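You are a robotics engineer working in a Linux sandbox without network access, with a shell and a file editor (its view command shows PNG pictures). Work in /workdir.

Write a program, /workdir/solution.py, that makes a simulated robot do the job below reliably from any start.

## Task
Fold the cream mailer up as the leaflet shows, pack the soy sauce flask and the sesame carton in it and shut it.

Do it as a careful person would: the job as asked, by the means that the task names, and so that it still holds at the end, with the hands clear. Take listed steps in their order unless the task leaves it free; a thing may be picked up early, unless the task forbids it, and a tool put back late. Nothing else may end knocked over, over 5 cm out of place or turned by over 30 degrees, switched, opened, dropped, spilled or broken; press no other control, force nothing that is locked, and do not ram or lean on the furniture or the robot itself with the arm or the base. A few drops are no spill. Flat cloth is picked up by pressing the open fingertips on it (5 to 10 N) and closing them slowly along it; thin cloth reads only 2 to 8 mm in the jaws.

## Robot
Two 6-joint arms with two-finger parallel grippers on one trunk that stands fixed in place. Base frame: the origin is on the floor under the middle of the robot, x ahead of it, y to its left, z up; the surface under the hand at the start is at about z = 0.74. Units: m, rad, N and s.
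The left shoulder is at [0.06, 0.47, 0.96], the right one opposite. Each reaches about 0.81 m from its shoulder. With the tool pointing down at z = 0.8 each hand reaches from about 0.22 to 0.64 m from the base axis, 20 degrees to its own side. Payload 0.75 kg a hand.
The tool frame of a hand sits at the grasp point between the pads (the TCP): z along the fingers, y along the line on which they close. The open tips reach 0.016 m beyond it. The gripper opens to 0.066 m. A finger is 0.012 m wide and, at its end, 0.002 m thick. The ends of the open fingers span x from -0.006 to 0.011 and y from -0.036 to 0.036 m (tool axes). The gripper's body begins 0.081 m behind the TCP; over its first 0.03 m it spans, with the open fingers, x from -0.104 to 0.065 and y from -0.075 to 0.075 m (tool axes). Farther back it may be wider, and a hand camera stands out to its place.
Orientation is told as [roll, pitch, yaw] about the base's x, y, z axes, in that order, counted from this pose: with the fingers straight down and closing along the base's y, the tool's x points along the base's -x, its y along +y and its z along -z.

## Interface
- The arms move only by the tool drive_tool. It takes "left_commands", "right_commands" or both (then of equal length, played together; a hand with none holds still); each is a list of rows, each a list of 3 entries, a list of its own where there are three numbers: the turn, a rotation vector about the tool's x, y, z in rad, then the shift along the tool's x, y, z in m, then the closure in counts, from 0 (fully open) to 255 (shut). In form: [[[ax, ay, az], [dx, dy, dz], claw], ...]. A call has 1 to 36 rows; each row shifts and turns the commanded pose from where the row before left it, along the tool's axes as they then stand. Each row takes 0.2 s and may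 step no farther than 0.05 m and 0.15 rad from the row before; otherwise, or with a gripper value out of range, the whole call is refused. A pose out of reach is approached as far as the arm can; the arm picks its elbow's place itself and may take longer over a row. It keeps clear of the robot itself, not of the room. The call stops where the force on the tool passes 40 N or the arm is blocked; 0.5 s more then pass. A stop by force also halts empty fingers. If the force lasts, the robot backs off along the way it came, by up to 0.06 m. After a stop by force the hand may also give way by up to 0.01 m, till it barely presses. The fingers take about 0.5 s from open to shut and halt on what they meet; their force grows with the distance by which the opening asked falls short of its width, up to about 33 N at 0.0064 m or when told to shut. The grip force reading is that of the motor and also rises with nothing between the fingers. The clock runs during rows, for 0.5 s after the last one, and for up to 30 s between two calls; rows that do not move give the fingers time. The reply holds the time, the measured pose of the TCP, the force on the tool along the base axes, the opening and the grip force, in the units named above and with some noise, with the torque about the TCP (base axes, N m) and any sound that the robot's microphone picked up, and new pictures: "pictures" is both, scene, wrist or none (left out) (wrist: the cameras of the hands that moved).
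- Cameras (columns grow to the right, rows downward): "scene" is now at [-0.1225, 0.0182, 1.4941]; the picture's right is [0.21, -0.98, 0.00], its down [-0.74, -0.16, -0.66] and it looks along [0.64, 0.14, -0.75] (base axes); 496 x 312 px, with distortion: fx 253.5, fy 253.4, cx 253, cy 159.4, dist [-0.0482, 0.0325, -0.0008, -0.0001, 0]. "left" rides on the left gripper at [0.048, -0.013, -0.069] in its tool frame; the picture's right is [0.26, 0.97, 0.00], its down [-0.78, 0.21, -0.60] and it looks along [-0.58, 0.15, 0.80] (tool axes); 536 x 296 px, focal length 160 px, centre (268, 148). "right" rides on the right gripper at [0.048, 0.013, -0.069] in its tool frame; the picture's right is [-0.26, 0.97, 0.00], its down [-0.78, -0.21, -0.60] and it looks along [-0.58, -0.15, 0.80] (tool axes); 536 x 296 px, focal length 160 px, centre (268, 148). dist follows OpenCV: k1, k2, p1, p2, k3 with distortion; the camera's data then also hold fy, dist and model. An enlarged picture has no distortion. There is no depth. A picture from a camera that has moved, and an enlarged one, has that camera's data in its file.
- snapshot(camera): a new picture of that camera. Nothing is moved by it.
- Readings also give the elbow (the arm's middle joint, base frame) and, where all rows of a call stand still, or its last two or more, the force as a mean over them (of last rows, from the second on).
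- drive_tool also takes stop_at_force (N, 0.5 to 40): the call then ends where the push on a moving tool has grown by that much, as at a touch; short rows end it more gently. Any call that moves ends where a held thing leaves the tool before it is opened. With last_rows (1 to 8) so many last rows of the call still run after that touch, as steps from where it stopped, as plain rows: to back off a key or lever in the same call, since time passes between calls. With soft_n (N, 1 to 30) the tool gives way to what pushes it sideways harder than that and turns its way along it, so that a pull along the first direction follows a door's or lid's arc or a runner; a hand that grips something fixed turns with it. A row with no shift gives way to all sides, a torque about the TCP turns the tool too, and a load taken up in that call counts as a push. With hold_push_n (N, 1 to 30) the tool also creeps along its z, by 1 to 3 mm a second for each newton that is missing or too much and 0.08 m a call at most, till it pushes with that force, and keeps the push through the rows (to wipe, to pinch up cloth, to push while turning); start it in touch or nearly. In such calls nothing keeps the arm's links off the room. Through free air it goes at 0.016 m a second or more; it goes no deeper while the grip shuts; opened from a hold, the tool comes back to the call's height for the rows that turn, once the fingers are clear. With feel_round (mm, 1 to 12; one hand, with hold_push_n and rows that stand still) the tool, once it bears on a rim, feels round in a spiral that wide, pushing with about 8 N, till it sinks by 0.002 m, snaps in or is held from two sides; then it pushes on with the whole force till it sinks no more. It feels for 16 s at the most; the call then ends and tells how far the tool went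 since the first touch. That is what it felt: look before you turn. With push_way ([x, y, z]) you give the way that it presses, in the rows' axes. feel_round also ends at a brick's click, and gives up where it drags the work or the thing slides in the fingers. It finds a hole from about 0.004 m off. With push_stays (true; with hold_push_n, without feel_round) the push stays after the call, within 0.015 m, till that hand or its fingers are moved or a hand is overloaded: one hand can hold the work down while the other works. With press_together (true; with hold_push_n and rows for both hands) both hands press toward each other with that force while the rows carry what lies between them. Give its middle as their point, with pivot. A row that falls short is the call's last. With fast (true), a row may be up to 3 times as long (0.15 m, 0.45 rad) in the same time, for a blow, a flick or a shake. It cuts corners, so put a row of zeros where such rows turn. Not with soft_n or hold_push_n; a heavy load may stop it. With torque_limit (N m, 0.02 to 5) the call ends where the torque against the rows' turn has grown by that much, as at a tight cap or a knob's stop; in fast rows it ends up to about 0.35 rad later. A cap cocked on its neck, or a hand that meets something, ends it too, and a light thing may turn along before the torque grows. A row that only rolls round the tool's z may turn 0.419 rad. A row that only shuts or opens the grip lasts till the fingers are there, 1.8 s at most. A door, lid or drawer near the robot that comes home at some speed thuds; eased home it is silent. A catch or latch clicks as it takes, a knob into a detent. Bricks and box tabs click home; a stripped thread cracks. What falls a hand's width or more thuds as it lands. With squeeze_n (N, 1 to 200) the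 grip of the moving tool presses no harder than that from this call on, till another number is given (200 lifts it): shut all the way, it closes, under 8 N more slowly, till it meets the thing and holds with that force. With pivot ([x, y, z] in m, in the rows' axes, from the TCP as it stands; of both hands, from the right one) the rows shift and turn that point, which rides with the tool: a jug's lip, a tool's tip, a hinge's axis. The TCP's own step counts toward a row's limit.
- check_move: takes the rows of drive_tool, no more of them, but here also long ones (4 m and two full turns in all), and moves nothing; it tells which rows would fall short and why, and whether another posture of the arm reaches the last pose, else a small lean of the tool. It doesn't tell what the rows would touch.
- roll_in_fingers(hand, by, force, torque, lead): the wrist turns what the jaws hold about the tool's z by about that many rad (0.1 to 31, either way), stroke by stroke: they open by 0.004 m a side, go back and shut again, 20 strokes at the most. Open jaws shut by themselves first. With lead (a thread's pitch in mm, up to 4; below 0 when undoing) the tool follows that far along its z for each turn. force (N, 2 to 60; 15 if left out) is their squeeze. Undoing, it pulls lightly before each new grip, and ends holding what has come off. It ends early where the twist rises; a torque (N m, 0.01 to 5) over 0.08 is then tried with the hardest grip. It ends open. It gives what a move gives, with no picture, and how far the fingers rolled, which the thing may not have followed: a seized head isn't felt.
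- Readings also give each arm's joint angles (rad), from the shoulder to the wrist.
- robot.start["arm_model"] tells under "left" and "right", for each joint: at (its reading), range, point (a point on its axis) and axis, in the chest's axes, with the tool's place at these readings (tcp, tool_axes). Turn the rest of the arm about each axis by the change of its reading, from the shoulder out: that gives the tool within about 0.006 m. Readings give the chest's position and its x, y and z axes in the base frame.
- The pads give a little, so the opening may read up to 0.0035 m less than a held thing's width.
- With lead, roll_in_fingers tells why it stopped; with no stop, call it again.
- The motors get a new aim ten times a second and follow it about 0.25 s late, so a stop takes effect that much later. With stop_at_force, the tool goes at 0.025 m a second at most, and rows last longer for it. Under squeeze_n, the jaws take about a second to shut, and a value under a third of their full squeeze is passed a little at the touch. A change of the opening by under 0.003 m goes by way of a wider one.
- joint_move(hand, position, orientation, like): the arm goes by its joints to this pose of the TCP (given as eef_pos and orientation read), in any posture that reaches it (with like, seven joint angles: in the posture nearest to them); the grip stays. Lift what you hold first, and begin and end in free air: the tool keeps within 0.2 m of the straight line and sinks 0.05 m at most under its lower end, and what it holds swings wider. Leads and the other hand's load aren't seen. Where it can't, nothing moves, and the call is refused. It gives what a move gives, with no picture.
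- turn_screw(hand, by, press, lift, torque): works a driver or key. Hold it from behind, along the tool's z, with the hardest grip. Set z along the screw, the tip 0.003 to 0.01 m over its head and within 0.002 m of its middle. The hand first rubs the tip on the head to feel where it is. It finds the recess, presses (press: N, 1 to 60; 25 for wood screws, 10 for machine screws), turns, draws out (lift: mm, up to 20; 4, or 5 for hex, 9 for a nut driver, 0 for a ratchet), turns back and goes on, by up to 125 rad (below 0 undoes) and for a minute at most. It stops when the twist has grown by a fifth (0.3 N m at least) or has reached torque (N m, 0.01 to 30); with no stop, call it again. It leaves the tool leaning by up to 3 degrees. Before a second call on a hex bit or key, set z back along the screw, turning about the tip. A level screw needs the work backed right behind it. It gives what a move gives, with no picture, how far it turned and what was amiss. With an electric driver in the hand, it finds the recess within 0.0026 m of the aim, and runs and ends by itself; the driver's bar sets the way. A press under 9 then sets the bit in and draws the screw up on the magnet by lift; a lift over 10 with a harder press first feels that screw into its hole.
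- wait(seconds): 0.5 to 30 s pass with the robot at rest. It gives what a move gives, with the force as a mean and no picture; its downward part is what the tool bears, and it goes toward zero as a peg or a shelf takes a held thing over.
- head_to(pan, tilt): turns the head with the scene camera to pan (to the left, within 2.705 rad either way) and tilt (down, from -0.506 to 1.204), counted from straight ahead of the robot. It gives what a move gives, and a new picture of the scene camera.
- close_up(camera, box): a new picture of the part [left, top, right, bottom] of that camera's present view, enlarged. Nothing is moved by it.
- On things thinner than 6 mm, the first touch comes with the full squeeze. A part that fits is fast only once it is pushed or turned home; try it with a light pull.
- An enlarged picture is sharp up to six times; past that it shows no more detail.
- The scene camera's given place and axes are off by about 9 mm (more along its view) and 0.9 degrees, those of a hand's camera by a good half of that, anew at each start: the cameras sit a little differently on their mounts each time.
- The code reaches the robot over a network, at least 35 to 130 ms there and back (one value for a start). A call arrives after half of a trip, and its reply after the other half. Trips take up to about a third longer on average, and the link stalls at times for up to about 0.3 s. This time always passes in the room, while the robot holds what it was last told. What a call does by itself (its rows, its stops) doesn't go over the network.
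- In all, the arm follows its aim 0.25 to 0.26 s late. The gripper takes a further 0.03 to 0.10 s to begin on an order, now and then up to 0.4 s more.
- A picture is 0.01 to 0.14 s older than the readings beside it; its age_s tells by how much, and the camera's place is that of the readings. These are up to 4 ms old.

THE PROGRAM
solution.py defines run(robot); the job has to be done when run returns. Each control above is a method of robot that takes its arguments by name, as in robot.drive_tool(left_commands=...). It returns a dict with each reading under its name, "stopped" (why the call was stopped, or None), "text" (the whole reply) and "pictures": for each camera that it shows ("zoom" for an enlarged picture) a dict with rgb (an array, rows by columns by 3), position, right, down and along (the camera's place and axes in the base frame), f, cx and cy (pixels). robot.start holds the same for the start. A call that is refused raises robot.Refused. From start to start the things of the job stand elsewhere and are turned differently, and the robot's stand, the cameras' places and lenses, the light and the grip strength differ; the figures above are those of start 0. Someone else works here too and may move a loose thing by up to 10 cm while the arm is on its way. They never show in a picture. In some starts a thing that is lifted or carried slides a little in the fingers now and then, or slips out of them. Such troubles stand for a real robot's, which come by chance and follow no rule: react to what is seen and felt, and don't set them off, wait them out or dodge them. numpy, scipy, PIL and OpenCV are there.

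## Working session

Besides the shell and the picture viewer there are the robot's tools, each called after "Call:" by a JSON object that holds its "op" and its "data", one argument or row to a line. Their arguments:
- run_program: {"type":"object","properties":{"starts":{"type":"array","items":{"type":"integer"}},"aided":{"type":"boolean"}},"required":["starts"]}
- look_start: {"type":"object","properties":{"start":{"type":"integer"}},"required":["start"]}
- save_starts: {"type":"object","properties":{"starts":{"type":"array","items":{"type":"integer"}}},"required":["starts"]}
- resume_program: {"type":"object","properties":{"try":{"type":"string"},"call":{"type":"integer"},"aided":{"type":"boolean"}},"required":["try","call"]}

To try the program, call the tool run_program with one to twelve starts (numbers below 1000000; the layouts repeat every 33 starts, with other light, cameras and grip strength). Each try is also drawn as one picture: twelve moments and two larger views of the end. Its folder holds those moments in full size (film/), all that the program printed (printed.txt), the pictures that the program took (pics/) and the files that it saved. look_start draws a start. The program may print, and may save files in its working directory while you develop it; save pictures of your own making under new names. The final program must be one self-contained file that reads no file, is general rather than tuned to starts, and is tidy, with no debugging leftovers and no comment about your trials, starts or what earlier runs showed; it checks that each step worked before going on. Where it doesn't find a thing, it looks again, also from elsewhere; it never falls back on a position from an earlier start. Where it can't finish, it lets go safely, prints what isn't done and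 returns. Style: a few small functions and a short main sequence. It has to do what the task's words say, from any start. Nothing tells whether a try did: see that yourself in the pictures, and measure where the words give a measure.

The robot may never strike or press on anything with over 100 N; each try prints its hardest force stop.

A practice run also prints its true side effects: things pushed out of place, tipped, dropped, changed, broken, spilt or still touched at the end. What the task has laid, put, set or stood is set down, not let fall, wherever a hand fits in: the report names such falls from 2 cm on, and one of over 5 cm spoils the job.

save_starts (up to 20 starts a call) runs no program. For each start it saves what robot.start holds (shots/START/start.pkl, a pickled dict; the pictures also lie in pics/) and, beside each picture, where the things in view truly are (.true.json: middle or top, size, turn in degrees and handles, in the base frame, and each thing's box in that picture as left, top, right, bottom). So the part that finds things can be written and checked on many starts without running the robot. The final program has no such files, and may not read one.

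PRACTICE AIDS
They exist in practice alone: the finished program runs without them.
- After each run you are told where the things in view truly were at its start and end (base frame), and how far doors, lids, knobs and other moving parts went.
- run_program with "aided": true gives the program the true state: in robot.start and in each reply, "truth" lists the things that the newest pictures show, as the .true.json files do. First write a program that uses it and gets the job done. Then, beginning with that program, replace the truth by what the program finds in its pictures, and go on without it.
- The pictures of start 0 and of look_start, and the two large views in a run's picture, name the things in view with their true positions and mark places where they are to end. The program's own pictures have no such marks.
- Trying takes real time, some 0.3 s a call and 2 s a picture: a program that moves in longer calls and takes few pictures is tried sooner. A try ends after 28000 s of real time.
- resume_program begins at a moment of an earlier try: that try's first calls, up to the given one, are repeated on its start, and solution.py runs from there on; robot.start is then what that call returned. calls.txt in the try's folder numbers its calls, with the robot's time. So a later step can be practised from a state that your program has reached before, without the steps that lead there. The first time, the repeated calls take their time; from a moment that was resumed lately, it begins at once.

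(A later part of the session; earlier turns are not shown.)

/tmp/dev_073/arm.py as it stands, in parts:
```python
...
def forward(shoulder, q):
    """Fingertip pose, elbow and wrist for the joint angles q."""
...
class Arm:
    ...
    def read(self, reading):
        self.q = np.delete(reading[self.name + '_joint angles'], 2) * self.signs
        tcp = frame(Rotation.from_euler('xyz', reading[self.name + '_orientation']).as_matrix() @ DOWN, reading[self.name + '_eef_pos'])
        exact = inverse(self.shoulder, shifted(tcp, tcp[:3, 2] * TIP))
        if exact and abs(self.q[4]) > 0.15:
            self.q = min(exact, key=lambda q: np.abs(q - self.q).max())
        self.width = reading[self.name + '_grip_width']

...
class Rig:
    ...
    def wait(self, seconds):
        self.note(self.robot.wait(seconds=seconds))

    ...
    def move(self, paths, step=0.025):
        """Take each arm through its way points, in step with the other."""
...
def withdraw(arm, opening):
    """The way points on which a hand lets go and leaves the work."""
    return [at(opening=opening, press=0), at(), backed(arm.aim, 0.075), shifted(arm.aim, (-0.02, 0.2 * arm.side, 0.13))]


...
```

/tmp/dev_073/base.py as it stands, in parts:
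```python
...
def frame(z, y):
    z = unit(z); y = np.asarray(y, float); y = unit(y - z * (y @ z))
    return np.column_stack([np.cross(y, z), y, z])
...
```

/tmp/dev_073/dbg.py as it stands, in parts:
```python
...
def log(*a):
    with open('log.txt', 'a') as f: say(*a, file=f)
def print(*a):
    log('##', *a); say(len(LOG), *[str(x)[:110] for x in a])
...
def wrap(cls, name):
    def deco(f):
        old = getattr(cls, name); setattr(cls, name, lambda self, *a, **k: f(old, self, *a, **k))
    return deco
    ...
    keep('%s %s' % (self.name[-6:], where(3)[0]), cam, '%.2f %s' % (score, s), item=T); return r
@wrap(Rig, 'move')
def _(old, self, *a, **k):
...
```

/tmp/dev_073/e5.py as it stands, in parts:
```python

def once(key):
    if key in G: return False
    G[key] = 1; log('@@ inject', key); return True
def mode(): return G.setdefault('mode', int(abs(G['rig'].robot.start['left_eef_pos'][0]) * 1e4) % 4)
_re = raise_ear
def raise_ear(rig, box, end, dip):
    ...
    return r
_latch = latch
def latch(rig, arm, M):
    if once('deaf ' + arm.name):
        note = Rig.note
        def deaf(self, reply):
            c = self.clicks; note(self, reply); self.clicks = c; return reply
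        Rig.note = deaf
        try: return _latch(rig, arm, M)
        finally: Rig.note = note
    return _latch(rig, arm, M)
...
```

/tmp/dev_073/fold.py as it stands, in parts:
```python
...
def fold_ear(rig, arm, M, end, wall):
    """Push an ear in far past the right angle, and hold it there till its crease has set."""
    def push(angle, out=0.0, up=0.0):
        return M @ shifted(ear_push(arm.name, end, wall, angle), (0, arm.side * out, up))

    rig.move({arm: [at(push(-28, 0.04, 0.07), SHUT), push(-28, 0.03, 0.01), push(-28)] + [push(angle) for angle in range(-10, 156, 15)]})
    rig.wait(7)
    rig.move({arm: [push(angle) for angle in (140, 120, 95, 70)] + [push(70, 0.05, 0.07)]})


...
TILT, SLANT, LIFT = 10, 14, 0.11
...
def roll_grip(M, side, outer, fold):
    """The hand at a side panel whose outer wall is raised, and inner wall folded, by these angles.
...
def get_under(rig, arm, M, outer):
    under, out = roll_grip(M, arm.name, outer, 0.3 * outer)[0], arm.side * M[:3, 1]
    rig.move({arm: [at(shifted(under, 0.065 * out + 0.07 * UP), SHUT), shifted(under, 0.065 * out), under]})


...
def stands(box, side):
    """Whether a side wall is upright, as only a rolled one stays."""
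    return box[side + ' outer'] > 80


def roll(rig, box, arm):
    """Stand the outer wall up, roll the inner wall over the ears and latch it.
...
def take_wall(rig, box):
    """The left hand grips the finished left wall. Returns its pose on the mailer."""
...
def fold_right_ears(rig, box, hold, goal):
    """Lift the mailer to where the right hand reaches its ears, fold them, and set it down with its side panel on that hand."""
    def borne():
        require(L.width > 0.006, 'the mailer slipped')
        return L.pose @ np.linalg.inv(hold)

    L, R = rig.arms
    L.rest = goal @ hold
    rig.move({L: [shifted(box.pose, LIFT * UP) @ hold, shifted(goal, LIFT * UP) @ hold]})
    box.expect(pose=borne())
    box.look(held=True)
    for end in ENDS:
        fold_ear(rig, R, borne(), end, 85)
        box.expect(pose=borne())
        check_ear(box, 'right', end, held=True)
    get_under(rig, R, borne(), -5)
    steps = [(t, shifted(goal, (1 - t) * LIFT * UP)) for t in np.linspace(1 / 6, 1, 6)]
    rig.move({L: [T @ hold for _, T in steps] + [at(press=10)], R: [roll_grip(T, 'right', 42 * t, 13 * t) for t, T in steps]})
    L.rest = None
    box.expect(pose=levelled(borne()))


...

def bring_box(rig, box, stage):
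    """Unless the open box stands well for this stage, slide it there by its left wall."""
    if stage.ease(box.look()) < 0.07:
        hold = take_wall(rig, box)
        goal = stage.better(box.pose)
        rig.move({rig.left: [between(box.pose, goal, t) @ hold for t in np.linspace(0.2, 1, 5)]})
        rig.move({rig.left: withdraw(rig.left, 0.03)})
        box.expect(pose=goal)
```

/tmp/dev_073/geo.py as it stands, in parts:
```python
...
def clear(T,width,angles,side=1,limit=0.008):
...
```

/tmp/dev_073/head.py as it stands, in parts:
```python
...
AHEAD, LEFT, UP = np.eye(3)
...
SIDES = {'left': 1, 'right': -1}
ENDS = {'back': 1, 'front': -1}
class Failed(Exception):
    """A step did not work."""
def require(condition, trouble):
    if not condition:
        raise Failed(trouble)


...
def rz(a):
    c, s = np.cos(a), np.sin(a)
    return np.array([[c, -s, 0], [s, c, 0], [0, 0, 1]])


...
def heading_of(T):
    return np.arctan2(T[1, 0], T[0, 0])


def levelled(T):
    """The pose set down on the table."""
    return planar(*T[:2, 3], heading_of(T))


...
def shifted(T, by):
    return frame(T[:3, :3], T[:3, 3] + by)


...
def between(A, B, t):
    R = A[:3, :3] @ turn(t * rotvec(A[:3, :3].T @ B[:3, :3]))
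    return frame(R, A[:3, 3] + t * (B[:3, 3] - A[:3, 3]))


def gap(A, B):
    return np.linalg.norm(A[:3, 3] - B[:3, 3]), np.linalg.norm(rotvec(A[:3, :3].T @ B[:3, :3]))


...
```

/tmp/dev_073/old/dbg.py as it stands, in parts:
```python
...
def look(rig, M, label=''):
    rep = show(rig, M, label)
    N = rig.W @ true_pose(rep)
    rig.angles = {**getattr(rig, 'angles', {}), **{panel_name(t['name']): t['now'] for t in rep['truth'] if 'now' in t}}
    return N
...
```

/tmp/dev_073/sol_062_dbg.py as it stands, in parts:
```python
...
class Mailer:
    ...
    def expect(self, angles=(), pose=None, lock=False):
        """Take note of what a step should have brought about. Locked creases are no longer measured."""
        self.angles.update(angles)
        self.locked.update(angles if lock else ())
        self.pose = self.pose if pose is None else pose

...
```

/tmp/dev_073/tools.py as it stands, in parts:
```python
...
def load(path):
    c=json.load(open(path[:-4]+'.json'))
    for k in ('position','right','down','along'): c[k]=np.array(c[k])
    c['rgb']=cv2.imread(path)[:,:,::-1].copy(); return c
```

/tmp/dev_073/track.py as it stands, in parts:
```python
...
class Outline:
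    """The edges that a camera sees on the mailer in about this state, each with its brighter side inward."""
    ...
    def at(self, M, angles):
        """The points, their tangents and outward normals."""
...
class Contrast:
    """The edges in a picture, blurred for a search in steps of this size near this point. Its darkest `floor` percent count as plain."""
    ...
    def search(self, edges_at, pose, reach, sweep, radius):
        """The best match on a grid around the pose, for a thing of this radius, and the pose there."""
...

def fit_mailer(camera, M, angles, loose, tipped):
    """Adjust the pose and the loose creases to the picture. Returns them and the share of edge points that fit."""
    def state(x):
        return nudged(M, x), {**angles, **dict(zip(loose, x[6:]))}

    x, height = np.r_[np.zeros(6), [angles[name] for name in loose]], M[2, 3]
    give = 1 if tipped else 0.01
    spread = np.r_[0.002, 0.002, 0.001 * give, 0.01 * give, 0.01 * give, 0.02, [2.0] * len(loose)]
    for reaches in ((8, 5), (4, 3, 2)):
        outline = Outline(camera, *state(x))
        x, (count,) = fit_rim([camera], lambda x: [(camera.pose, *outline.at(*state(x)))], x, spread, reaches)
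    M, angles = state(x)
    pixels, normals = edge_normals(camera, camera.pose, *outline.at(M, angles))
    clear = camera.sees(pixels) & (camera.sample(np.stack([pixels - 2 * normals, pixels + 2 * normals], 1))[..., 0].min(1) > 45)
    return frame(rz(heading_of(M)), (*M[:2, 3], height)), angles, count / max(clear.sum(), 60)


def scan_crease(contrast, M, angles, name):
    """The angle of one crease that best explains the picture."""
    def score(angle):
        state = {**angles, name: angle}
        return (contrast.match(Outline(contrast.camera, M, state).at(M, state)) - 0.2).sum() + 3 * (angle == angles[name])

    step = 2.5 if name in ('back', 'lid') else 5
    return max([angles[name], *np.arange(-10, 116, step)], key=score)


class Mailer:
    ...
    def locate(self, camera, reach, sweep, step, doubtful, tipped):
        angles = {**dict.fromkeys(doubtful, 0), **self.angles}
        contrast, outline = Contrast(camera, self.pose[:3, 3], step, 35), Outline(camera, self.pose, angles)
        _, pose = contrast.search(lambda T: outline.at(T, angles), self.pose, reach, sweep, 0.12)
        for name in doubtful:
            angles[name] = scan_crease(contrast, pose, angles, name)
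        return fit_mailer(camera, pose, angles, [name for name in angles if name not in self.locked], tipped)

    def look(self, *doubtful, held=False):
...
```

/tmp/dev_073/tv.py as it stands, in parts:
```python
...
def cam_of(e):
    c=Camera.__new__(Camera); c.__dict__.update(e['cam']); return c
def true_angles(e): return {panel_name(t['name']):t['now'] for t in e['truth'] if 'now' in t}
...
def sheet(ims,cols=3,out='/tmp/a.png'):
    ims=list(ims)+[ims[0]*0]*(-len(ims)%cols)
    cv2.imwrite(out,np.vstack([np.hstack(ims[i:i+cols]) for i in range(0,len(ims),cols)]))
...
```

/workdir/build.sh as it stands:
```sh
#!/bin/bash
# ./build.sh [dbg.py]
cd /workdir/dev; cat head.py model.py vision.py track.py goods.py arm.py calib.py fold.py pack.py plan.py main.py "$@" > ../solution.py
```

```bash
cd /workdir && export OMP_NUM_THREADS=1 && cat > /tmp/t4.py <<'E'
exec(open('/workdir/dev/tv.py').read())
ims=[]
for run,ids in (('074_start330',(49,50,51)),('073_start330',(58,59,60))):
    LOG=pickle.load(open('/workdir/runs/%s/log.pkl'%run,'rb'))
    for i in ids:
        e=LOG[i]; im=cam_of(e).rgb[150:300,280:496,::-1]
        ims.append(cv2.resize(im,None,fx=2.3,fy=2.3,interpolation=cv2.INTER_CUBIC))
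        print(run,i,{k:v for k,v in true_angles(e).items() if 'right' in k or k in('front','back')})
sheet(ims,3)
E
python3 /tmp/t4.py; cat dev/model.py
```

```text
074_start330 49 {'front': 85.1, 'back': 84.0, 'right front ear': -1.0, 'right outer': 0.3}
074_start330 50 {'right wing': 0.1, 'front': 85.1, 'right back ear': 83.7, 'right top': 1.1, 'right inner': 1.0, 'right outer': 0.2, 'back': 84.0}
074_start330 51 {'right front ear': 14.3, 'front': 85.8, 'right top': 1.0, 'right inner': 1.0, 'right outer': -0.4, 'back': 84.0, 'right wing': 0.1}
073_start330 58 {'front': 83.5, 'back': 83.8, 'right front ear': -4.4, 'right outer': 0.3}
073_start330 59 {'right wing': 0.1, 'front': 83.5, 'right back ear': 83.6, 'right top': 1.1, 'right inner': 1.2, 'right outer': 0.2, 'back': 83.8}
073_start330 60 {'front': 83.5, 'right front ear': 84.2, 'right top': 1.1, 'right wing': 0.2, 'right inner': 1.2, 'right outer': 0.2, 'right back ear': 83.6}

# ---------------------------------------------------------------- the mailer
# Its frame: origin on the table under the floor's middle, x toward the lid, y to the left, z up.

def mirrored(outline):
    return [(x, -y) for x, y in reversed(outline)]


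def whole(half):
    return half + mirrored(half)


def make_panels():
    """name: (parent, a point on the crease, the crease's axis, outline in the flat blank)"""
    ear = [(0.0622, 0.095), (0.0622, 0.145), (0.0664, 0.1494), (0.1074, 0.1494), (0.1216, 0.1246), (0.1234, 0.095)]
    panels = {
        'floor': (None, (0, 0), (1, 0), whole([(-0.059, 0.0982), (0.059, 0.0982)])),
        'front': ('floor', (-0.059, 0), (0, 1),
                  whole([(-0.1146, 0.002), (-0.118, 0.008), (-0.1254, 0.011), (-0.1254, 0.095), (-0.059, 0.095)])),
        'back': ('floor', (0.059, 0), (0, -1), whole([(0.059, 0.095), (0.1259, 0.095)])),
        'lid': ('back', (0.1259, 0), (0, -1), whole([(0.1259, 0.087), (0.2406, 0.087)])),
        'flap': ('lid', (0.2406, 0), (0, -1), whole([(0.2406, 0.0822), (0.2806, 0.0822), (0.2886, 0.0802), (0.295, 0.076),
                                                     (0.2994, 0.0698), (0.3016, 0.0602)])),
    }
    for side, s in SIDES.items():
        for name, parent, y, outline in (
            ('front ear', 'front', 0.095, [(-x, y) for x, y in reversed(ear)]),
            ('back ear', 'back', 0.095, ear),
            ('outer', 'floor', 0.0982, [(-0.0595, 0.0982), (-0.0603, 0.1653), (0.0603, 0.1653), (0.0595, 0.0982)]),
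            ('top', side + ' outer', 0.1653, [(-0.0559, 0.1653), (-0.0558, 0.1722), (0.0558, 0.1722), (0.0559, 0.1653)]),
            ('inner', side + ' top', 0.1722, [(-0.0558, 0.1722), (-0.0532, 0.2362), (0.0532, 0.2362), (0.0558, 0.1722)]),
            ('wing', 'lid', 0.087, [(0.1292, 0.087), (0.1306, 0.0966), (0.134, 0.105), (0.141, 0.1154), (0.151, 0.1256),
                                    (0.1674, 0.138), (0.1776, 0.1446), (0.214, 0.1446), (0.2346, 0.087)]),
        ):
            panels[f'{side} {name}'] = parent, (0, s * y), (s, 0), outline if s > 0 else mirrored(outline)
    return panels


def within(outline, point):
    return cv2.pointPolygonTest(np.float32(outline) * 1000, tuple(1000.0 * np.asarray(point)), False) >= 0


def rectangle(x0, y0, x1, y1):
    return [(x0, y1), (x1, y1), (x1, y0), (x0, y0)]


def around(loop, step=0.006):
    """Points along a clockwise outline, each with its outward normal."""
    loop = np.array(loop)
    for a, b in zip(loop, np.roll(loop, -1, 0)):
        length = np.linalg.norm(b - a)
        count = int(length / step + 0.3)
        for t in (np.arange(count) + 0.5) / max(count, 1):
            yield a + t * (b - a), np.array([a[1] - b[1], b[0] - a[0]]) / length


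def is_card(point):
    return any(within(panel[3], point) for panel in PANELS.values()) and not any(within(slot, point) for slot in SLOTS)


CARD, EAR_ROOT, EAR_TIP = 0.003, 0.095, 0.1494
PANELS = make_panels()
SLOTS = [rectangle(x - 0.0125, y - 0.0026, x + 0.0125, y + 0.0026) for x in (-0.031, 0.031) for y in (-0.0916, 0.0916)]
EDGES = ([(name, *edge) for name, panel in PANELS.items() for edge in around(panel[3])] +
         [('floor', point, -normal) for slot in SLOTS for point, normal in around(slot)])
RIM = [(name, point, normal) for name, point, normal in EDGES if not is_card(point + 0.004 * normal)]


def folded(angles):
    """For each panel, the transform from the flat blank to where it is with the creases at these angles (degrees)."""
    frames = {None: np.eye(4)}
    for name, (parent, point, axis, _) in PANELS.items():
        R, p = turn(np.radians(angles.get(name, 0)) * np.array([*axis, 0])), np.array([*point, CARD / 2])
        frames[name] = frames[parent] @ frame(R, p - R @ p)
    return frames
```

View /tmp/a.png

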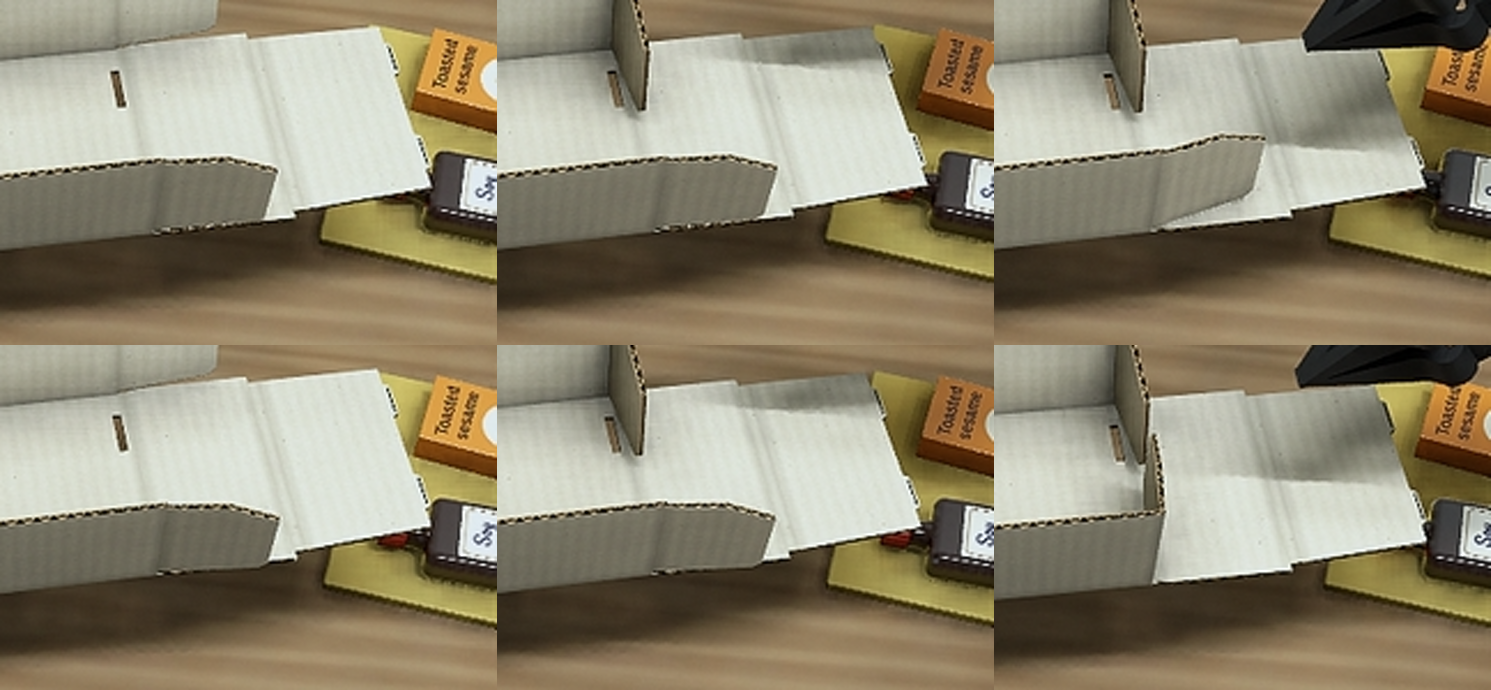

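```bash
cd /workdir && export OMP_NUM_THREADS=1 && cat > /tmp/t5.py <<'E'
exec(open('/workdir/dev/tv.py').read())
out={'left':[], 'right':[]}
for r in sorted(glob.glob('/workdir/runs/0[67]*/data.pkl')):
    try: D=pickle.load(open(r,'rb'))
    except Exception: continue
    for name in out:
        d=[x for x in D if x[0]==name and len(x)>8 and x[8]]
        for a,b in zip(d,d[1:]):
            if 6.9<b[8]-a[8]<7.5 and np.allclose(a[1],b[1]) and b[7]<0.001:
                sh=np.array([0.06,0.47*SIDES[name],0.96])
                A,B=forward(sh,b[1])[0],forward(sh,b[2])[0]
                if B[2,3]<0.92: out[name].append((round(1000*np.linalg.norm((A-B)[:2,3])),r.split('/')[-2]))
for k,v in out.items(): print(k,len(v),np.percentile([x[0] for x in v],[5,50,90]),sorted(v)[-12:])
E
python3 /tmp/t5.py
cat > /tmp/t6.py <<'E'
exec(open('/workdir/dev/tv.py').read())
cases=pickle.load(open('/tmp/cases.pkl','rb'))
src=open('/workdir/dev/track.py').read()
fit0=fit_mailer
exec(src[src.index('def fit_mailer'):src.index('def scan_crease')].replace('def fit_mailer','def fit_raw').replace("frame(rz(heading_of(M)), (*M[:2, 3], height))","M"))
def loc(e,ear,first):
    cam=cam_of(e); angles=dict(e['angles']); a=true_angles(e)
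    angles[ear]=90; angles['front']=85
    locked=[k for k in angles if k.startswith('left')]
    loose=[k for k in angles if k not in locked]
    contrast,outline=Contrast(cam,e['M'][:3,3],0.003,35),Outline(cam,e['M'],angles)
    _,pose=contrast.search(lambda T: outline.at(T,angles),e['M'],0.021,0.13,0.12)
    if first: pose=fit_raw(cam,pose,angles,[],True)[0]
    angles[ear]=scan_crease(contrast,pose,angles,ear)
    return fit_raw(cam,pose,angles,loose,True)[1][ear]
for run,i,e in cases:
    if run<'066': continue
    a=true_angles(e)
    for ear in ('right front ear','right back ear'):
        if ear in a and (a[ear]<60 or run>'071'):
            r=[loc(e,ear,f) for f in (0,1)]
            if max(abs(x-a[ear]) for x in r)>8: print(run,i,ear,a[ear],np.round(r))
print('done')
E
time python3 /tmp/t6.py
```

```text
left 13 [3. 5. 7.] [(3, '065_start1009'), (4, '065_start1006'), (5, '060_start0'), (5, '060_start46'), (5, '063_start170'), (5, '065_start1004'), (6, '063_start137'), (6, '066_start204'), (6, '066_start4'), (7, '063_start68'), (7, '065_start1001'), (8, '060_start9')]
072_start343 42 right back ear 83.4 [ 84. 105.]
072_start343 43 right back ear 83.3 [ 84. 105.]
072_start345 36 right front ear -6.4 [19. -6.]
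072_start345 37 right front ear 81.4 [90. 90.]
073_start331 48 right front ear 82.4 [94. 83.]
074_start330 51 right front ear 14.3 [94. 15.]
074_start330 58 right back ear 83.2 [92. 83.]
074_start330 60 right back ear 83.1 [ 84. 105.]
074_start330 73 right back ear 83.0 [103.  83.]
074_start330 76 right front ear 14.9 [95. 92.]
074_start330 81 right front ear 14.9 [92. 93.]
074_start330 82 right back ear 82.9 [84. 96.]
074_start330 85 right front ear 15.0 [103.  91.]
doneTraceback (most recent call last):
  File "/tmp/t5.py", line 13, in <module>
    for k,v in out.items(): print(k,len(v),np.percentile([x[0] for x in v],[5,50,90]),sorted(v)[-12:])
                                           ~~~~~~~~~~~~~^^^^^^^^^^^^^^^^^^^^^^^^^^^^^
    return _quantile_unchecked(
        a, q, axis, out, overwrite_input, method, keepdims, weights)
    return _ureduce(a,
                    func=_quantile_ureduce_func,
    ...<5 lines>...
                    overwrite_input=overwrite_input,
                    method=method)
    r = func(a, **kwargs)
    result = _quantile(arr,
                       quantiles=q,
    ...<2 lines>...
                       out=out,
                       weights=wgt)
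    slices_having_nans = np.isnan(arr[-1, ...])
                                  ~~~^^^^^^^^^
IndexError: index -1 is out of bounds for axis 0 with size 0

real	3m27.439s
user	3m26.748s
sys	0m0.640s
```

```bash
cd /workdir && export OMP_NUM_THREADS=1 && sed -i 's/6.9<b\[8\]-a\[8\]<7.5/6.9<b[8]-a[8]<8.3/' /tmp/t5.py && python3 /tmp/t5.py
```

```text
left 153 [2. 4. 6.] [(6, '070_start10'), (6, '070_start3'), (6, '071_start6'), (6, '072_start334'), (6, '072_start347'), (7, '063_start68'), (7, '065_start1001'), (7, '068_start49'), (7, '072_start344'), (8, '060_start9'), (13, '066_start238'), (38, '066_start204')]
right 121 [4. 6. 8.] [(8, '070_start10'), (8, '072_start348'), (8, '072_start366'), (8, '073_start330'), (8, '073_start331'), (10, '072_start345'), (36, '074_start330'), (37, '074_start330'), (43, '060_start46'), (57, '074_start330'), (58, '074_start330'), (60, '074_start330')]
```

```bash
cd /workdir && export OMP_NUM_THREADS=1 && python3 - <<'E'
def sub(f,old,new):
    s=open('dev/'+f).read(); assert s.count(old)==1,(f,old); open('dev/'+f,'w').write(s.replace(old,new))
sub('track.py',"    x, height = np.r_[np.zeros(6), [angles[name] for name in loose]], M[2, 3]\n","    x = np.r_[np.zeros(6), [angles[name] for name in loose]]\n")
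sub('track.py',"    return frame(rz(heading_of(M)), (*M[:2, 3], height)), angles, count / max(clear.sum(), 60)","    return M, angles, count / max(clear.sum(), 60)")
sub('track.py',"""        for name in doubtful:
            angles[name] = scan_crease(contrast, pose, angles, name)
        return fit_mailer(camera, pose, angles, [name for name in angles if name not in self.locked], tipped)
""","""        if tipped and doubtful:
            pose = fit_mailer(camera, pose, angles, [], tipped)[0]
        for name in doubtful:
            angles[name] = scan_crease(contrast, pose, angles, name)
        pose, angles, share = fit_mailer(camera, pose, angles, [name for name in angles if name not in self.locked], tipped)
        return frame(rz(heading_of(pose)), (*pose[:2, 3], self.pose[2, 3])), angles, share
""")
sub('fold.py',"""    rig.wait(7)
    rig.move({arm: [push(angle) for angle in (140, 120, 95, 70)] + [push(70, 0.05, 0.07)]})
""","""    short = gap(arm.pose, arm.aim)[0]
    rig.wait(7)
    rig.move({arm: [push(angle) for angle in (140, 120, 95, 70)] + [push(70, 0.05, 0.07)]})
    require(short < 0.024, f'the {arm.name} {end} ear does not give way')
""")
sub('fold.py',"""    L.rest = goal @ hold
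    rig.move({L: [shifted(box.pose""","""    L.rest = box.pose @ hold
    rig.move({L: [shifted(box.pose""")
E
sed -n '/^def fold_right_ears/,/^def roll_right/p' dev/fold.py
```

```text
def fold_right_ears(rig, box, hold, goal):
    """Lift the mailer to where the right hand reaches its ears, fold them, and set it down with its side panel on that hand."""
    def borne():
        require(L.width > 0.006, 'the mailer slipped')
        return L.pose @ np.linalg.inv(hold)

    L, R = rig.arms
    L.rest = box.pose @ hold
    rig.move({L: [shifted(box.pose, LIFT * UP) @ hold, shifted(goal, LIFT * UP) @ hold]})
    box.expect(pose=borne())
    box.look(held=True)
    for end in ENDS:
        fold_ear(rig, R, borne(), end, 85)
        box.expect(pose=borne())
        check_ear(box, 'right', end, held=True)
    get_under(rig, R, borne(), -5)
    steps = [(t, shifted(goal, (1 - t) * LIFT * UP)) for t in np.linspace(1 / 6, 1, 6)]
    rig.move({L: [T @ hold for _, T in steps] + [at(press=10)], R: [roll_grip(T, 'right', 42 * t, 13 * t) for t, T in steps]})
    L.rest = None
    box.expect(pose=levelled(borne()))


def roll_right_side(rig, box, goal):
```

```bash
cd /workdir && export OMP_NUM_THREADS=1 && python3 - <<'E'
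s=open('dev/fold.py').read()
a=s.index('def fold_right_ears'); b=s.index('def bring_box')
new='''def borne(arm, hold):
    """The pose of the mailer that this hand has by a wall."""
    require(arm.width > 0.006, 'the mailer slipped')
    return arm.pose @ np.linalg.inv(hold)


def fold_right_ears(rig, box, hold, goal):
    """Lift the mailer to where the right hand reaches its ears, fold them, and set it down with its side panel on that hand."""
    L, R = rig.arms
    rig.move({L: [shifted(box.pose, LIFT * UP) @ hold, shifted(goal, LIFT * UP) @ hold]})
    box.expect(pose=borne(L, hold))
    box.look(held=True)
    for end in ENDS:
        fold_ear(rig, R, borne(L, hold), end, 85)
        box.expect(pose=borne(L, hold))
        check_ear(box, 'right', end, held=True)
    get_under(rig, R, borne(L, hold), -5)
    steps = [(t, shifted(goal, (1 - t) * LIFT * UP)) for t in np.linspace(1 / 6, 1, 6)]
    rig.move({L: [T @ hold for _, T in steps] + [at(press=10)], R: [roll_grip(T, 'right', 42 * t, 13 * t) for t, T in steps]})


def raise_right_side(rig, box, goal):
    """The left hand takes the mailer to the goal and holds it there; the right one gets under the side panel."""
    L, R = rig.arms
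    box.look('right outer')
    hold, home = take_wall(rig, box), box.pose
    L.rest = home @ hold
    try:
        if box['right outer'] < 35:
            fold_right_ears(rig, box, hold, goal)
        else:
            rig.move({L: [goal @ hold, at(press=10)]})
            if not stands(box, 'right'):
                get_under(rig, R, goal, 30)
    finally:
        box.expect(pose=between(home, goal, 0.5))       # whether put back or lost on the way, it is sought from here
    box.expect(pose=levelled(borne(L, hold)))
    L.rest = None


def roll_right_side(rig, box, goal):
    raise_right_side(rig, box, goal)
    roll(rig, box, rig.right)
    rig.move({arm: withdraw(arm, 0.03) for arm in rig.arms})
    box.expect({'back': 86.5}, lock=True)
    box.expect({'lid': 0})
    box.look()


'''
open('dev/fold.py','w').write(s[:a]+new+s[b:])
E
cat >> dev/e5.py <<'E'
E
python3 - <<'E'
s=open('/workdir/dev/e5.py').read()
s=s[s.index('def once'):s.index('_re = raise_ear')]+s[s.index('_latch = latch'):s.index("@wrap(Rig, 'move')")].replace("if once('deaf ' + arm.name):","if arm.name == 'right' and once('deaf ' + arm.name):")+'''_check = check_ear
def check_ear(box, side, end, held=False):
    _check(box, side, end, held)
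    if side == 'right' and end == ('back', 'front')[mode() % 2] and once('ear'): raise Failed('injected')
'''
open('/workdir/dev/e6.py','w').write('\n'+s)
E
cat dev/e6.py; ./build.sh && python3 dev/dry.py 7 8; ./build.sh dbg.py e6.py
```

```text
def once(key):
    if key in G: return False
    G[key] = 1; log('@@ inject', key); return True
def mode(): return G.setdefault('mode', int(abs(G['rig'].robot.start['left_eef_pos'][0]) * 1e4) % 4)
_latch = latch
def latch(rig, arm, M):
    if arm.name == 'right' and once('deaf ' + arm.name):
        note = Rig.note
        def deaf(self, reply):
            c = self.clicks; note(self, reply); self.clicks = c; return reply
        Rig.note = deaf
        try: return _latch(rig, arm, M)
        finally: Rig.note = note
    return _latch(rig, arm, M)
_check = check_ear
def check_ear(box, side, end, held=False):
    _check(box, side, end, held)
    if side == 'right' and end == ('back', 'front')[mode() % 2] and once('ear'): raise Failed('injected')
== 7  430,180,-14 e0.32 c126  390,180,-13 e0.21 c121  355,115,13 e0.19 c114  316,224,-8 e0.17 c10  grip tilt 0 e0.87  grip tilt 0 e0.84 least [(np.float64(0.13), 'put'), (np.float64(0.18), 'take_ear'), (np.float64(0.2), 'roll')]  time 406
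== 8  430,180,-14 e0.32 c122  390,180,-13 e0.21 c139  355,115,13 e0.19 c110  grip tilt 0 e0.73  grip tilt 0 e0.55 least [(np.float64(0.11), 'raise_ear'), (np.float64(0.13), 'put'), (np.float64(0.17), 'take_ear')]  time 396
```

Call:
{"op": "run_program", "data": {
  "starts": [18,330,411,12],
  "aided": true
}}

```text
start 18: the program ran to its end; ended at 727 s after 444 calls; force stops 0; side effects: none; picture: runs/075_start18/film.png
truly, at the start (base frame, m): cream mailer middle [0.337, 0.267, 0.741], turned -102.0 degrees; soy sauce flask middle [0.431, -0.107, 0.759], turned 165.0 degrees; cream mailer inside top [0.341, 0.266, 0.743], turned -102.0 degrees; sesame carton middle [0.347, -0.084, 0.758], turned 158.0 degrees; cream mailer right inner wall middle [0.293, 0.066, 0.741], turned to 0.0 degrees (shut 90.0, open 0.0); cream mailer right wall top middle [0.301, 0.102, 0.741], turned to 0.0 degrees (shut 90.0, open 0.0); yellow board middle [0.39, -0.093, 0.744], turned 162.0 degrees; cream mailer front wall middle [0.247, 0.286, 0.741], turned to 0.0 degrees (shut 90.0, open 0.0); cream mailer left outer wall middle [0.365, 0.396, 0.741], turned to -0.0 degrees (shut 90.0, open 0.0); cream mailer right outer wall middle [0.309, 0.138, 0.741], turned to -0.0 degrees (shut 90.0, open 0.0); cream mailer left front ear middle [0.273, 0.405, 0.741], turned to -0.0 degrees (shut 90.0, open 0.0); cream mailer back wall middle [0.427, 0.247, 0.741], turned to -0.0 degrees (shut 90.0, open 0.0); cream mailer left wall top middle [0.372, 0.432, 0.741], turned to 0.0 degrees (shut 90.0, open 0.0); cream mailer left back ear middle [0.451, 0.366, 0.741], turned to 0.0 degrees (shut 90.0, open 0.0); cream mailer right back ear middle [0.4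, 0.129, 0.741], turned to 0.0 degrees (shut 90.0, open 0.0); cream mailer right front ear middle [0.222, 0.168, 0.741], turned to -0.0 degrees (shut 90.0, open 0.0)
truly, at the end (base frame, m): cream mailer middle [0.318, 0.142, 0.741], turned -75.0 degrees; soy sauce flask middle [0.32, 0.143, 0.754], turned -165.0 degrees; cream mailer inside top [0.322, 0.143, 0.743], turned -75.0 degrees; sesame carton middle [0.323, 0.146, 0.775], turned -170.0 degrees; cream mailer left wall top middle [0.293, 0.234, 0.809], turned to 83.9 degrees (shut 90.0, open 0.0); cream mailer left outer wall middle [0.292, 0.237, 0.775], turned to 89.6 degrees (shut 90.0, open 0.0); cream mailer left back ear middle [0.324, 0.242, 0.773], turned to 89.5 degrees (shut 90.0, open 0.0); cream mailer left inner wall middle [0.294, 0.23, 0.776], turned to 95.5 degrees (shut 90.0, open 0.0); cream mailer left lid wing middle [0.297, 0.225, 0.781], turned to 93.8 degrees (shut 90.0, open 0.0); cream mailer left front ear middle [0.258, 0.224, 0.776], turned to 89.5 degrees (shut 90.0, open 0.0); cream mailer lid middle [0.318, 0.142, 0.806], turned to 91.2 degrees (shut 90.0, open 0.0); cream mailer back wall middle [0.374, 0.157, 0.775], turned to 91.1 degrees (shut 90.0, open 0.0); cream mailer tuck flap middle [0.264, 0.127, 0.774], turned to 88.3 degrees (shut 90.0, open 0.0); cream mailer front wall middle [0.258, 0.126, 0.775], turned to 84.3 degrees (shut 90.0, open 0.0)
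truly, parts that move: cream mailer right inner wall turns from 90 (shut) to 0 (open) degrees: 0 at the start, -0.3 to 109.6 on the way, 90.6 at the end; cream mailer right wall top turns from 90 (shut) to 0 (open) degrees: 0 at the start, -0.5 to 89.6 on the way, 88.8 at the end; cream mailer front wall turns from 90 (shut) to 0 (open) degrees: 0 at the start, 0 to 145.4 on the way, 84.3 at the end; cream mailer left outer wall turns from 90 (shut) to 0 (open) degrees: -0 at the start, -0 to 90.4 on the way, 89.6 at the end; cream mailer right outer wall turns from 90 (shut) to 0 (open) degrees: -0 at the start, -0 to 90.4 on the way, 89.6 at the end; cream mailer left front ear turns from 90 (shut) to 0 (open) degrees: -0 at the start, -20.1 to 155.6 on the way, 89.5 at the end; cream mailer back wall turns from 90 (shut) to 0 (open) degrees: -0 at the start, -0 to 145.4 on the way, 91.1 at the end; cream mailer left wall top turns from 90 (shut) to 0 (open) degrees: 0 at the start, -0.2 to 96.7 on the way, 83.9 at the end
44 roll_right_side: injected
83 roll_right_side: the right tabs were not heard to click

start 330: the program ran to its end; ended at 761 s after 445 calls; force stops 0; side effects: none; picture: runs/075_start330/film.png
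truly, at the start (base frame, m): cream mailer middle [0.381, 0.134, 0.741], turned -63.0 degrees; soy sauce flask middle [0.408, -0.181, 0.759], turned -7.0 degrees; cream mailer inside top [0.385, 0.136, 0.743], turned -63.0 degrees; sesame carton middle [0.494, -0.194, 0.758], turned -14.0 degrees; yellow board middle [0.449, -0.191, 0.744], turned -10.0 degrees; cream mailer front wall middle [0.299, 0.092, 0.741], turned to 0.0 degrees (shut 90.0, open 0.0); cream mailer right inner wall middle [0.474, -0.049, 0.741], turned to 0.0 degrees (shut 90.0, open 0.0); cream mailer right front ear middle [0.355, -0.015, 0.741], turned to -0.0 degrees (shut 90.0, open 0.0); cream mailer left front ear middle [0.245, 0.201, 0.741], turned to -0.0 degrees (shut 90.0, open 0.0); cream mailer left outer wall middle [0.322, 0.252, 0.741], turned to -0.0 degrees (shut 90.0, open 0.0); cream mailer back wall middle [0.464, 0.176, 0.741], turned to -0.0 degrees (shut 90.0, open 0.0); cream mailer right wall top middle [0.458, -0.016, 0.741], turned to 0.0 degrees (shut 90.0, open 0.0); cream mailer right outer wall middle [0.441, 0.016, 0.741], turned to -0.0 degrees (shut 90.0, open 0.0); cream mailer left wall top middle [0.305, 0.285, 0.741], turned to 0.0 degrees (shut 90.0, open 0.0); cream mailer left back ear middle [0.408, 0.284, 0.741], turned to 0.0 degrees (shut 90.0, open 0.0); cream mailer right back ear middle [0.517, 0.067, 0.741], turned to 0.0 degrees (shut 90.0, open 0.0)
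truly, at the end (base frame, m): cream mailer middle [0.345, 0.109, 0.741], turned -80.0 degrees; soy sauce flask middle [0.348, 0.111, 0.754], turned -171.0 degrees; cream mailer inside top [0.349, 0.11, 0.743], turned -80.0 degrees; sesame carton middle [0.353, 0.108, 0.775], turned 10.0 degrees; cream mailer left wall top middle [0.329, 0.203, 0.809], turned to 80.1 degrees (shut 90.0, open 0.0); cream mailer left outer wall middle [0.328, 0.207, 0.775], turned to 89.7 degrees (shut 90.0, open 0.0); cream mailer left front ear middle [0.294, 0.197, 0.776], turned to 89.8 degrees (shut 90.0, open 0.0); cream mailer left inner wall middle [0.33, 0.2, 0.777], turned to 99.2 degrees (shut 90.0, open 0.0); cream mailer left lid wing middle [0.332, 0.191, 0.782], turned to 101.3 degrees (shut 90.0, open 0.0); cream mailer lid middle [0.346, 0.11, 0.806], turned to 91.5 degrees (shut 90.0, open 0.0); yellow board middle [0.449, -0.191, 0.744], turned -10.0 degrees; cream mailer back wall middle [0.403, 0.119, 0.775], turned to 90.8 degrees (shut 90.0, open 0.0); cream mailer tuck flap middle [0.289, 0.1, 0.774], turned to 88.0 degrees (shut 90.0, open 0.0); cream mailer front wall middle [0.284, 0.099, 0.775], turned to 84.3 degrees (shut 90.0, open 0.0)
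truly, parts that move: cream mailer front wall turns from 90 (shut) to 0 (open) degrees: 0 at the start, -0.2 to 143.8 on the way, 84.3 at the end; cream mailer right inner wall turns from 90 (shut) to 0 (open) degrees: 0 at the start, 0 to 109.3 on the way, 89.1 at the end; cream mailer right front ear turns from 90 (shut) to 0 (open) degrees: -0 at the start, -16.7 to 146.7 on the way, 89.5 at the end; cream mailer left front ear turns from 90 (shut) to 0 (open) degrees: -0 at the start, -15.4 to 162 on the way, 89.8 at the end; cream mailer left outer wall turns from 90 (shut) to 0 (open) degrees: -0 at the start, -0 to 90.6 on the way, 89.7 at the end; cream mailer back wall turns from 90 (shut) to 0 (open) degrees: -0 at the start, -0 to 143.6 on the way, 90.8 at the end; cream mailer right wall top turns from 90 (shut) to 0 (open) degrees: 0 at the start, -0.5 to 91.1 on the way, 90.3 at the end; cream mailer right outer wall turns from 90 (shut) to 0 (open) degrees: -0 at the start, -0.2 to 90.4 on the way, 89.6 at the end
42 roll_right_side: injected
82 roll_right_side: the right tabs were not heard to click

start 411: the program ran to its end; ended at 714 s after 411 calls; force stops 1, the hardest at 40 N; side effects: none; picture: runs/075_start411/film.png
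truly, at the start (base frame, m): cream mailer middle [0.319, 0.122, 0.741], turned -62.0 degrees; soy sauce flask middle [0.431, -0.308, 0.759], turned 77.0 degrees; cream mailer inside top [0.322, 0.124, 0.743], turned -62.0 degrees; sesame carton middle [0.452, -0.224, 0.758], turned 70.0 degrees; cream mailer back wall middle [0.401, 0.165, 0.741], turned to -0.0 degrees (shut 90.0, open 0.0); cream mailer front wall middle [0.237, 0.079, 0.741], turned to 0.0 degrees (shut 90.0, open 0.0); cream mailer right outer wall middle [0.38, 0.005, 0.741], turned to -0.0 degrees (shut 90.0, open 0.0); cream mailer right back ear middle [0.456, 0.057, 0.741], turned to 0.0 degrees (shut 90.0, open 0.0); cream mailer left outer wall middle [0.257, 0.239, 0.741], turned to -0.0 degrees (shut 90.0, open 0.0); cream mailer left back ear middle [0.343, 0.272, 0.741], turned to 0.0 degrees (shut 90.0, open 0.0); cream mailer right front ear middle [0.295, -0.028, 0.741], turned to -0.0 degrees (shut 90.0, open 0.0); cream mailer right wall top middle [0.398, -0.027, 0.741], turned to 0.0 degrees (shut 90.0, open 0.0); cream mailer lid middle [0.481, 0.208, 0.741], turned to -0.0 degrees (shut 90.0, open 0.0); cream mailer left wall top middle [0.24, 0.271, 0.741], turned to 0.0 degrees (shut 90.0, open 0.0); cream mailer right lid wing middle [0.534, 0.109, 0.741], turned to 0.0 degrees (shut 90.0, open 0.0); cream mailer right inner wall middle [0.415, -0.059, 0.741], turned to 0.0 degrees (shut 90.0, open 0.0)
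truly, at the end (base frame, m): cream mailer middle [0.349, 0.11, 0.741], turned -76.0 degrees; soy sauce flask middle [0.351, 0.105, 0.754], turned 13.0 degrees; cream mailer inside top [0.352, 0.111, 0.743], turned -76.0 degrees; sesame carton middle [0.352, 0.116, 0.775], turned -164.0 degrees; cream mailer left wall top middle [0.325, 0.202, 0.809], turned to 87.5 degrees (shut 90.0, open 0.0); cream mailer left outer wall middle [0.324, 0.205, 0.775], turned to 89.6 degrees (shut 90.0, open 0.0); cream mailer left inner wall middle [0.326, 0.198, 0.776], turned to 91.9 degrees (shut 90.0, open 0.0); cream mailer left lid wing middle [0.329, 0.19, 0.782], turned to 101.2 degrees (shut 90.0, open 0.0); cream mailer left front ear middle [0.291, 0.193, 0.776], turned to 89.6 degrees (shut 90.0, open 0.0); yellow board middle [0.444, -0.268, 0.744], turned 74.0 degrees; cream mailer lid middle [0.349, 0.11, 0.806], turned to 91.2 degrees (shut 90.0, open 0.0); cream mailer back wall middle [0.405, 0.124, 0.775], turned to 91.1 degrees (shut 90.0, open 0.0); cream mailer tuck flap middle [0.294, 0.096, 0.774], turned to 88.3 degrees (shut 90.0, open 0.0); cream mailer front wall middle [0.289, 0.095, 0.775], turned to 85.0 degrees (shut 90.0, open 0.0)
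truly, parts that move: cream mailer back wall turns from 90 (shut) to 0 (open) degrees: -0 at the start, -0.1 to 146.8 on the way, 91.1 at the end; cream mailer front wall turns from 90 (shut) to 0 (open) degrees: 0 at the start, -0.2 to 146.8 on the way, 85 at the end; cream mailer right outer wall turns from 90 (shut) to 0 (open) degrees: -0 at the start, -0.1 to 90.4 on the way, 89.6 at the end; cream mailer right back ear turns from 90 (shut) to 0 (open) degrees: 0 at the start, -25.3 to 148.3 on the way, 89.5 at the end; cream mailer left outer wall turns from 90 (shut) to 0 (open) degrees: -0 at the start, -0 to 90.4 on the way, 89.6 at the end; cream mailer left back ear turns from 90 (shut) to 0 (open) degrees: 0 at the start, -24.8 to 153.8 on the way, 89.5 at the end; cream mailer right front ear turns from 90 (shut) to 0 (open) degrees: -0 at the start, -24.4 to 147.8 on the way, 89.5 at the end; cream mailer right wall top turns from 90 (shut) to 0 (open) degrees: 0 at the start, -0.6 to 98.3 on the way, 94.1 at the end
7 raise_wall: a move was stopped: stopped in row 7 (left hand): the force on the tool passed its limit at 40 N (
45 roll_right_side: injected
77 roll_right_side: the right wall is not doubled

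start 12: the program ran to its end; ended at 711 s after 426 calls; force stops 0; side effects: none; picture: runs/075_start12/film.png
truly, at the start (base frame, m): cream mailer middle [0.297, 0.103, 0.741], turned -75.0 degrees; soy sauce flask middle [0.422, -0.269, 0.759], turned -176.0 degrees; cream mailer inside top [0.301, 0.104, 0.743], turned -75.0 degrees; sesame carton middle [0.336, -0.274, 0.758], turned 177.0 degrees; cream mailer back wall middle [0.386, 0.128, 0.741], turned to -0.0 degrees (shut 90.0, open 0.0); cream mailer right inner wall middle [0.352, -0.094, 0.741], turned to 0.0 degrees (shut 90.0, open 0.0); cream mailer right wall top middle [0.342, -0.059, 0.741], turned to 0.0 degrees (shut 90.0, open 0.0); cream mailer right back ear middle [0.417, 0.011, 0.741], turned to 0.0 degrees (shut 90.0, open 0.0); yellow board middle [0.38, -0.269, 0.744], turned -179.0 degrees; cream mailer right outer wall middle [0.332, -0.024, 0.741], turned to -0.0 degrees (shut 90.0, open 0.0); cream mailer front wall middle [0.208, 0.079, 0.741], turned to 0.0 degrees (shut 90.0, open 0.0); cream mailer right front ear middle [0.242, -0.038, 0.741], turned to -0.0 degrees (shut 90.0, open 0.0); cream mailer lid middle [0.474, 0.152, 0.741], turned to -0.0 degrees (shut 90.0, open 0.0); cream mailer left back ear middle [0.353, 0.245, 0.741], turned to 0.0 degrees (shut 90.0, open 0.0); cream mailer left outer wall middle [0.262, 0.231, 0.741], turned to -0.0 degrees (shut 90.0, open 0.0); cream mailer right lid wing middle [0.504, 0.044, 0.741], turned to 0.0 degrees (shut 90.0, open 0.0)
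truly, at the end (base frame, m): cream mailer middle [0.365, 0.111, 0.741], turned -74.0 degrees; soy sauce flask middle [0.365, 0.109, 0.754], turned -164.0 degrees; cream mailer inside top [0.369, 0.112, 0.743], turned -74.0 degrees; sesame carton middle [0.367, 0.113, 0.775], turned 16.0 degrees; cream mailer left wall top middle [0.338, 0.202, 0.809], turned to 86.9 degrees (shut 90.0, open 0.0); yellow board middle [0.38, -0.269, 0.744], turned -179.0 degrees; cream mailer left outer wall middle [0.338, 0.206, 0.775], turned to 89.6 degrees (shut 90.0, open 0.0); cream mailer left inner wall middle [0.34, 0.199, 0.776], turned to 92.5 degrees (shut 90.0, open 0.0); cream mailer left lid wing middle [0.343, 0.19, 0.782], turned to 101.3 degrees (shut 90.0, open 0.0); cream mailer left front ear middle [0.304, 0.192, 0.776], turned to 89.5 degrees (shut 90.0, open 0.0); cream mailer lid middle [0.365, 0.111, 0.806], turned to 91.2 degrees (shut 90.0, open 0.0); teal t-shirt middle [0.637, -0.385, 0.781]; cream mailer back wall middle [0.421, 0.127, 0.775], turned to 91.1 degrees (shut 90.0, open 0.0); cream mailer tuck flap middle [0.311, 0.095, 0.774], turned to 88.3 degrees (shut 90.0, open 0.0); cream mailer front wall middle [0.305, 0.094, 0.775], turned to 84.6 degrees (shut 90.0, open 0.0); washing tub middle [0.645, -0.39, 0.775], turned 0.0 degrees
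truly, parts that move: cream mailer back wall turns from 90 (shut) to 0 (open) degrees: -0 at the start, -0 to 146.7 on the way, 91.1 at the end; cream mailer right inner wall turns from 90 (shut) to 0 (open) degrees: 0 at the start, 0 to 106.7 on the way, 87.9 at the end; cream mailer right wall top turns from 90 (shut) to 0 (open) degrees: 0 at the start, -0.5 to 98.7 on the way, 91.5 at the end; cream mailer right back ear turns from 90 (shut) to 0 (open) degrees: 0 at the start, -25.1 to 144.7 on the way, 89.5 at the end; cream mailer right outer wall turns from 90 (shut) to 0 (open) degrees: -0 at the start, -0.1 to 90.4 on the way, 89.6 at the end; cream mailer front wall turns from 90 (shut) to 0 (open) degrees: 0 at the start, -0.1 to 147.1 on the way, 84.6 at the end; cream mailer right front ear turns from 90 (shut) to 0 (open) degrees: -0 at the start, -25.5 to 146.6 on the way, 89.5 at the end; cream mailer lid turns from 90 (shut) to 0 (open) degrees: -0 at the start, -1.9 to 91.2 on the way, 91.2 at the end
38 roll_right_side: injected
77 roll_right_side: the right tabs were not heard to click
```

```bash
cd /workdir && cp -r dev /tmp/dev_075 && ./build.sh dbg.py
```

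```text
(no output)
```

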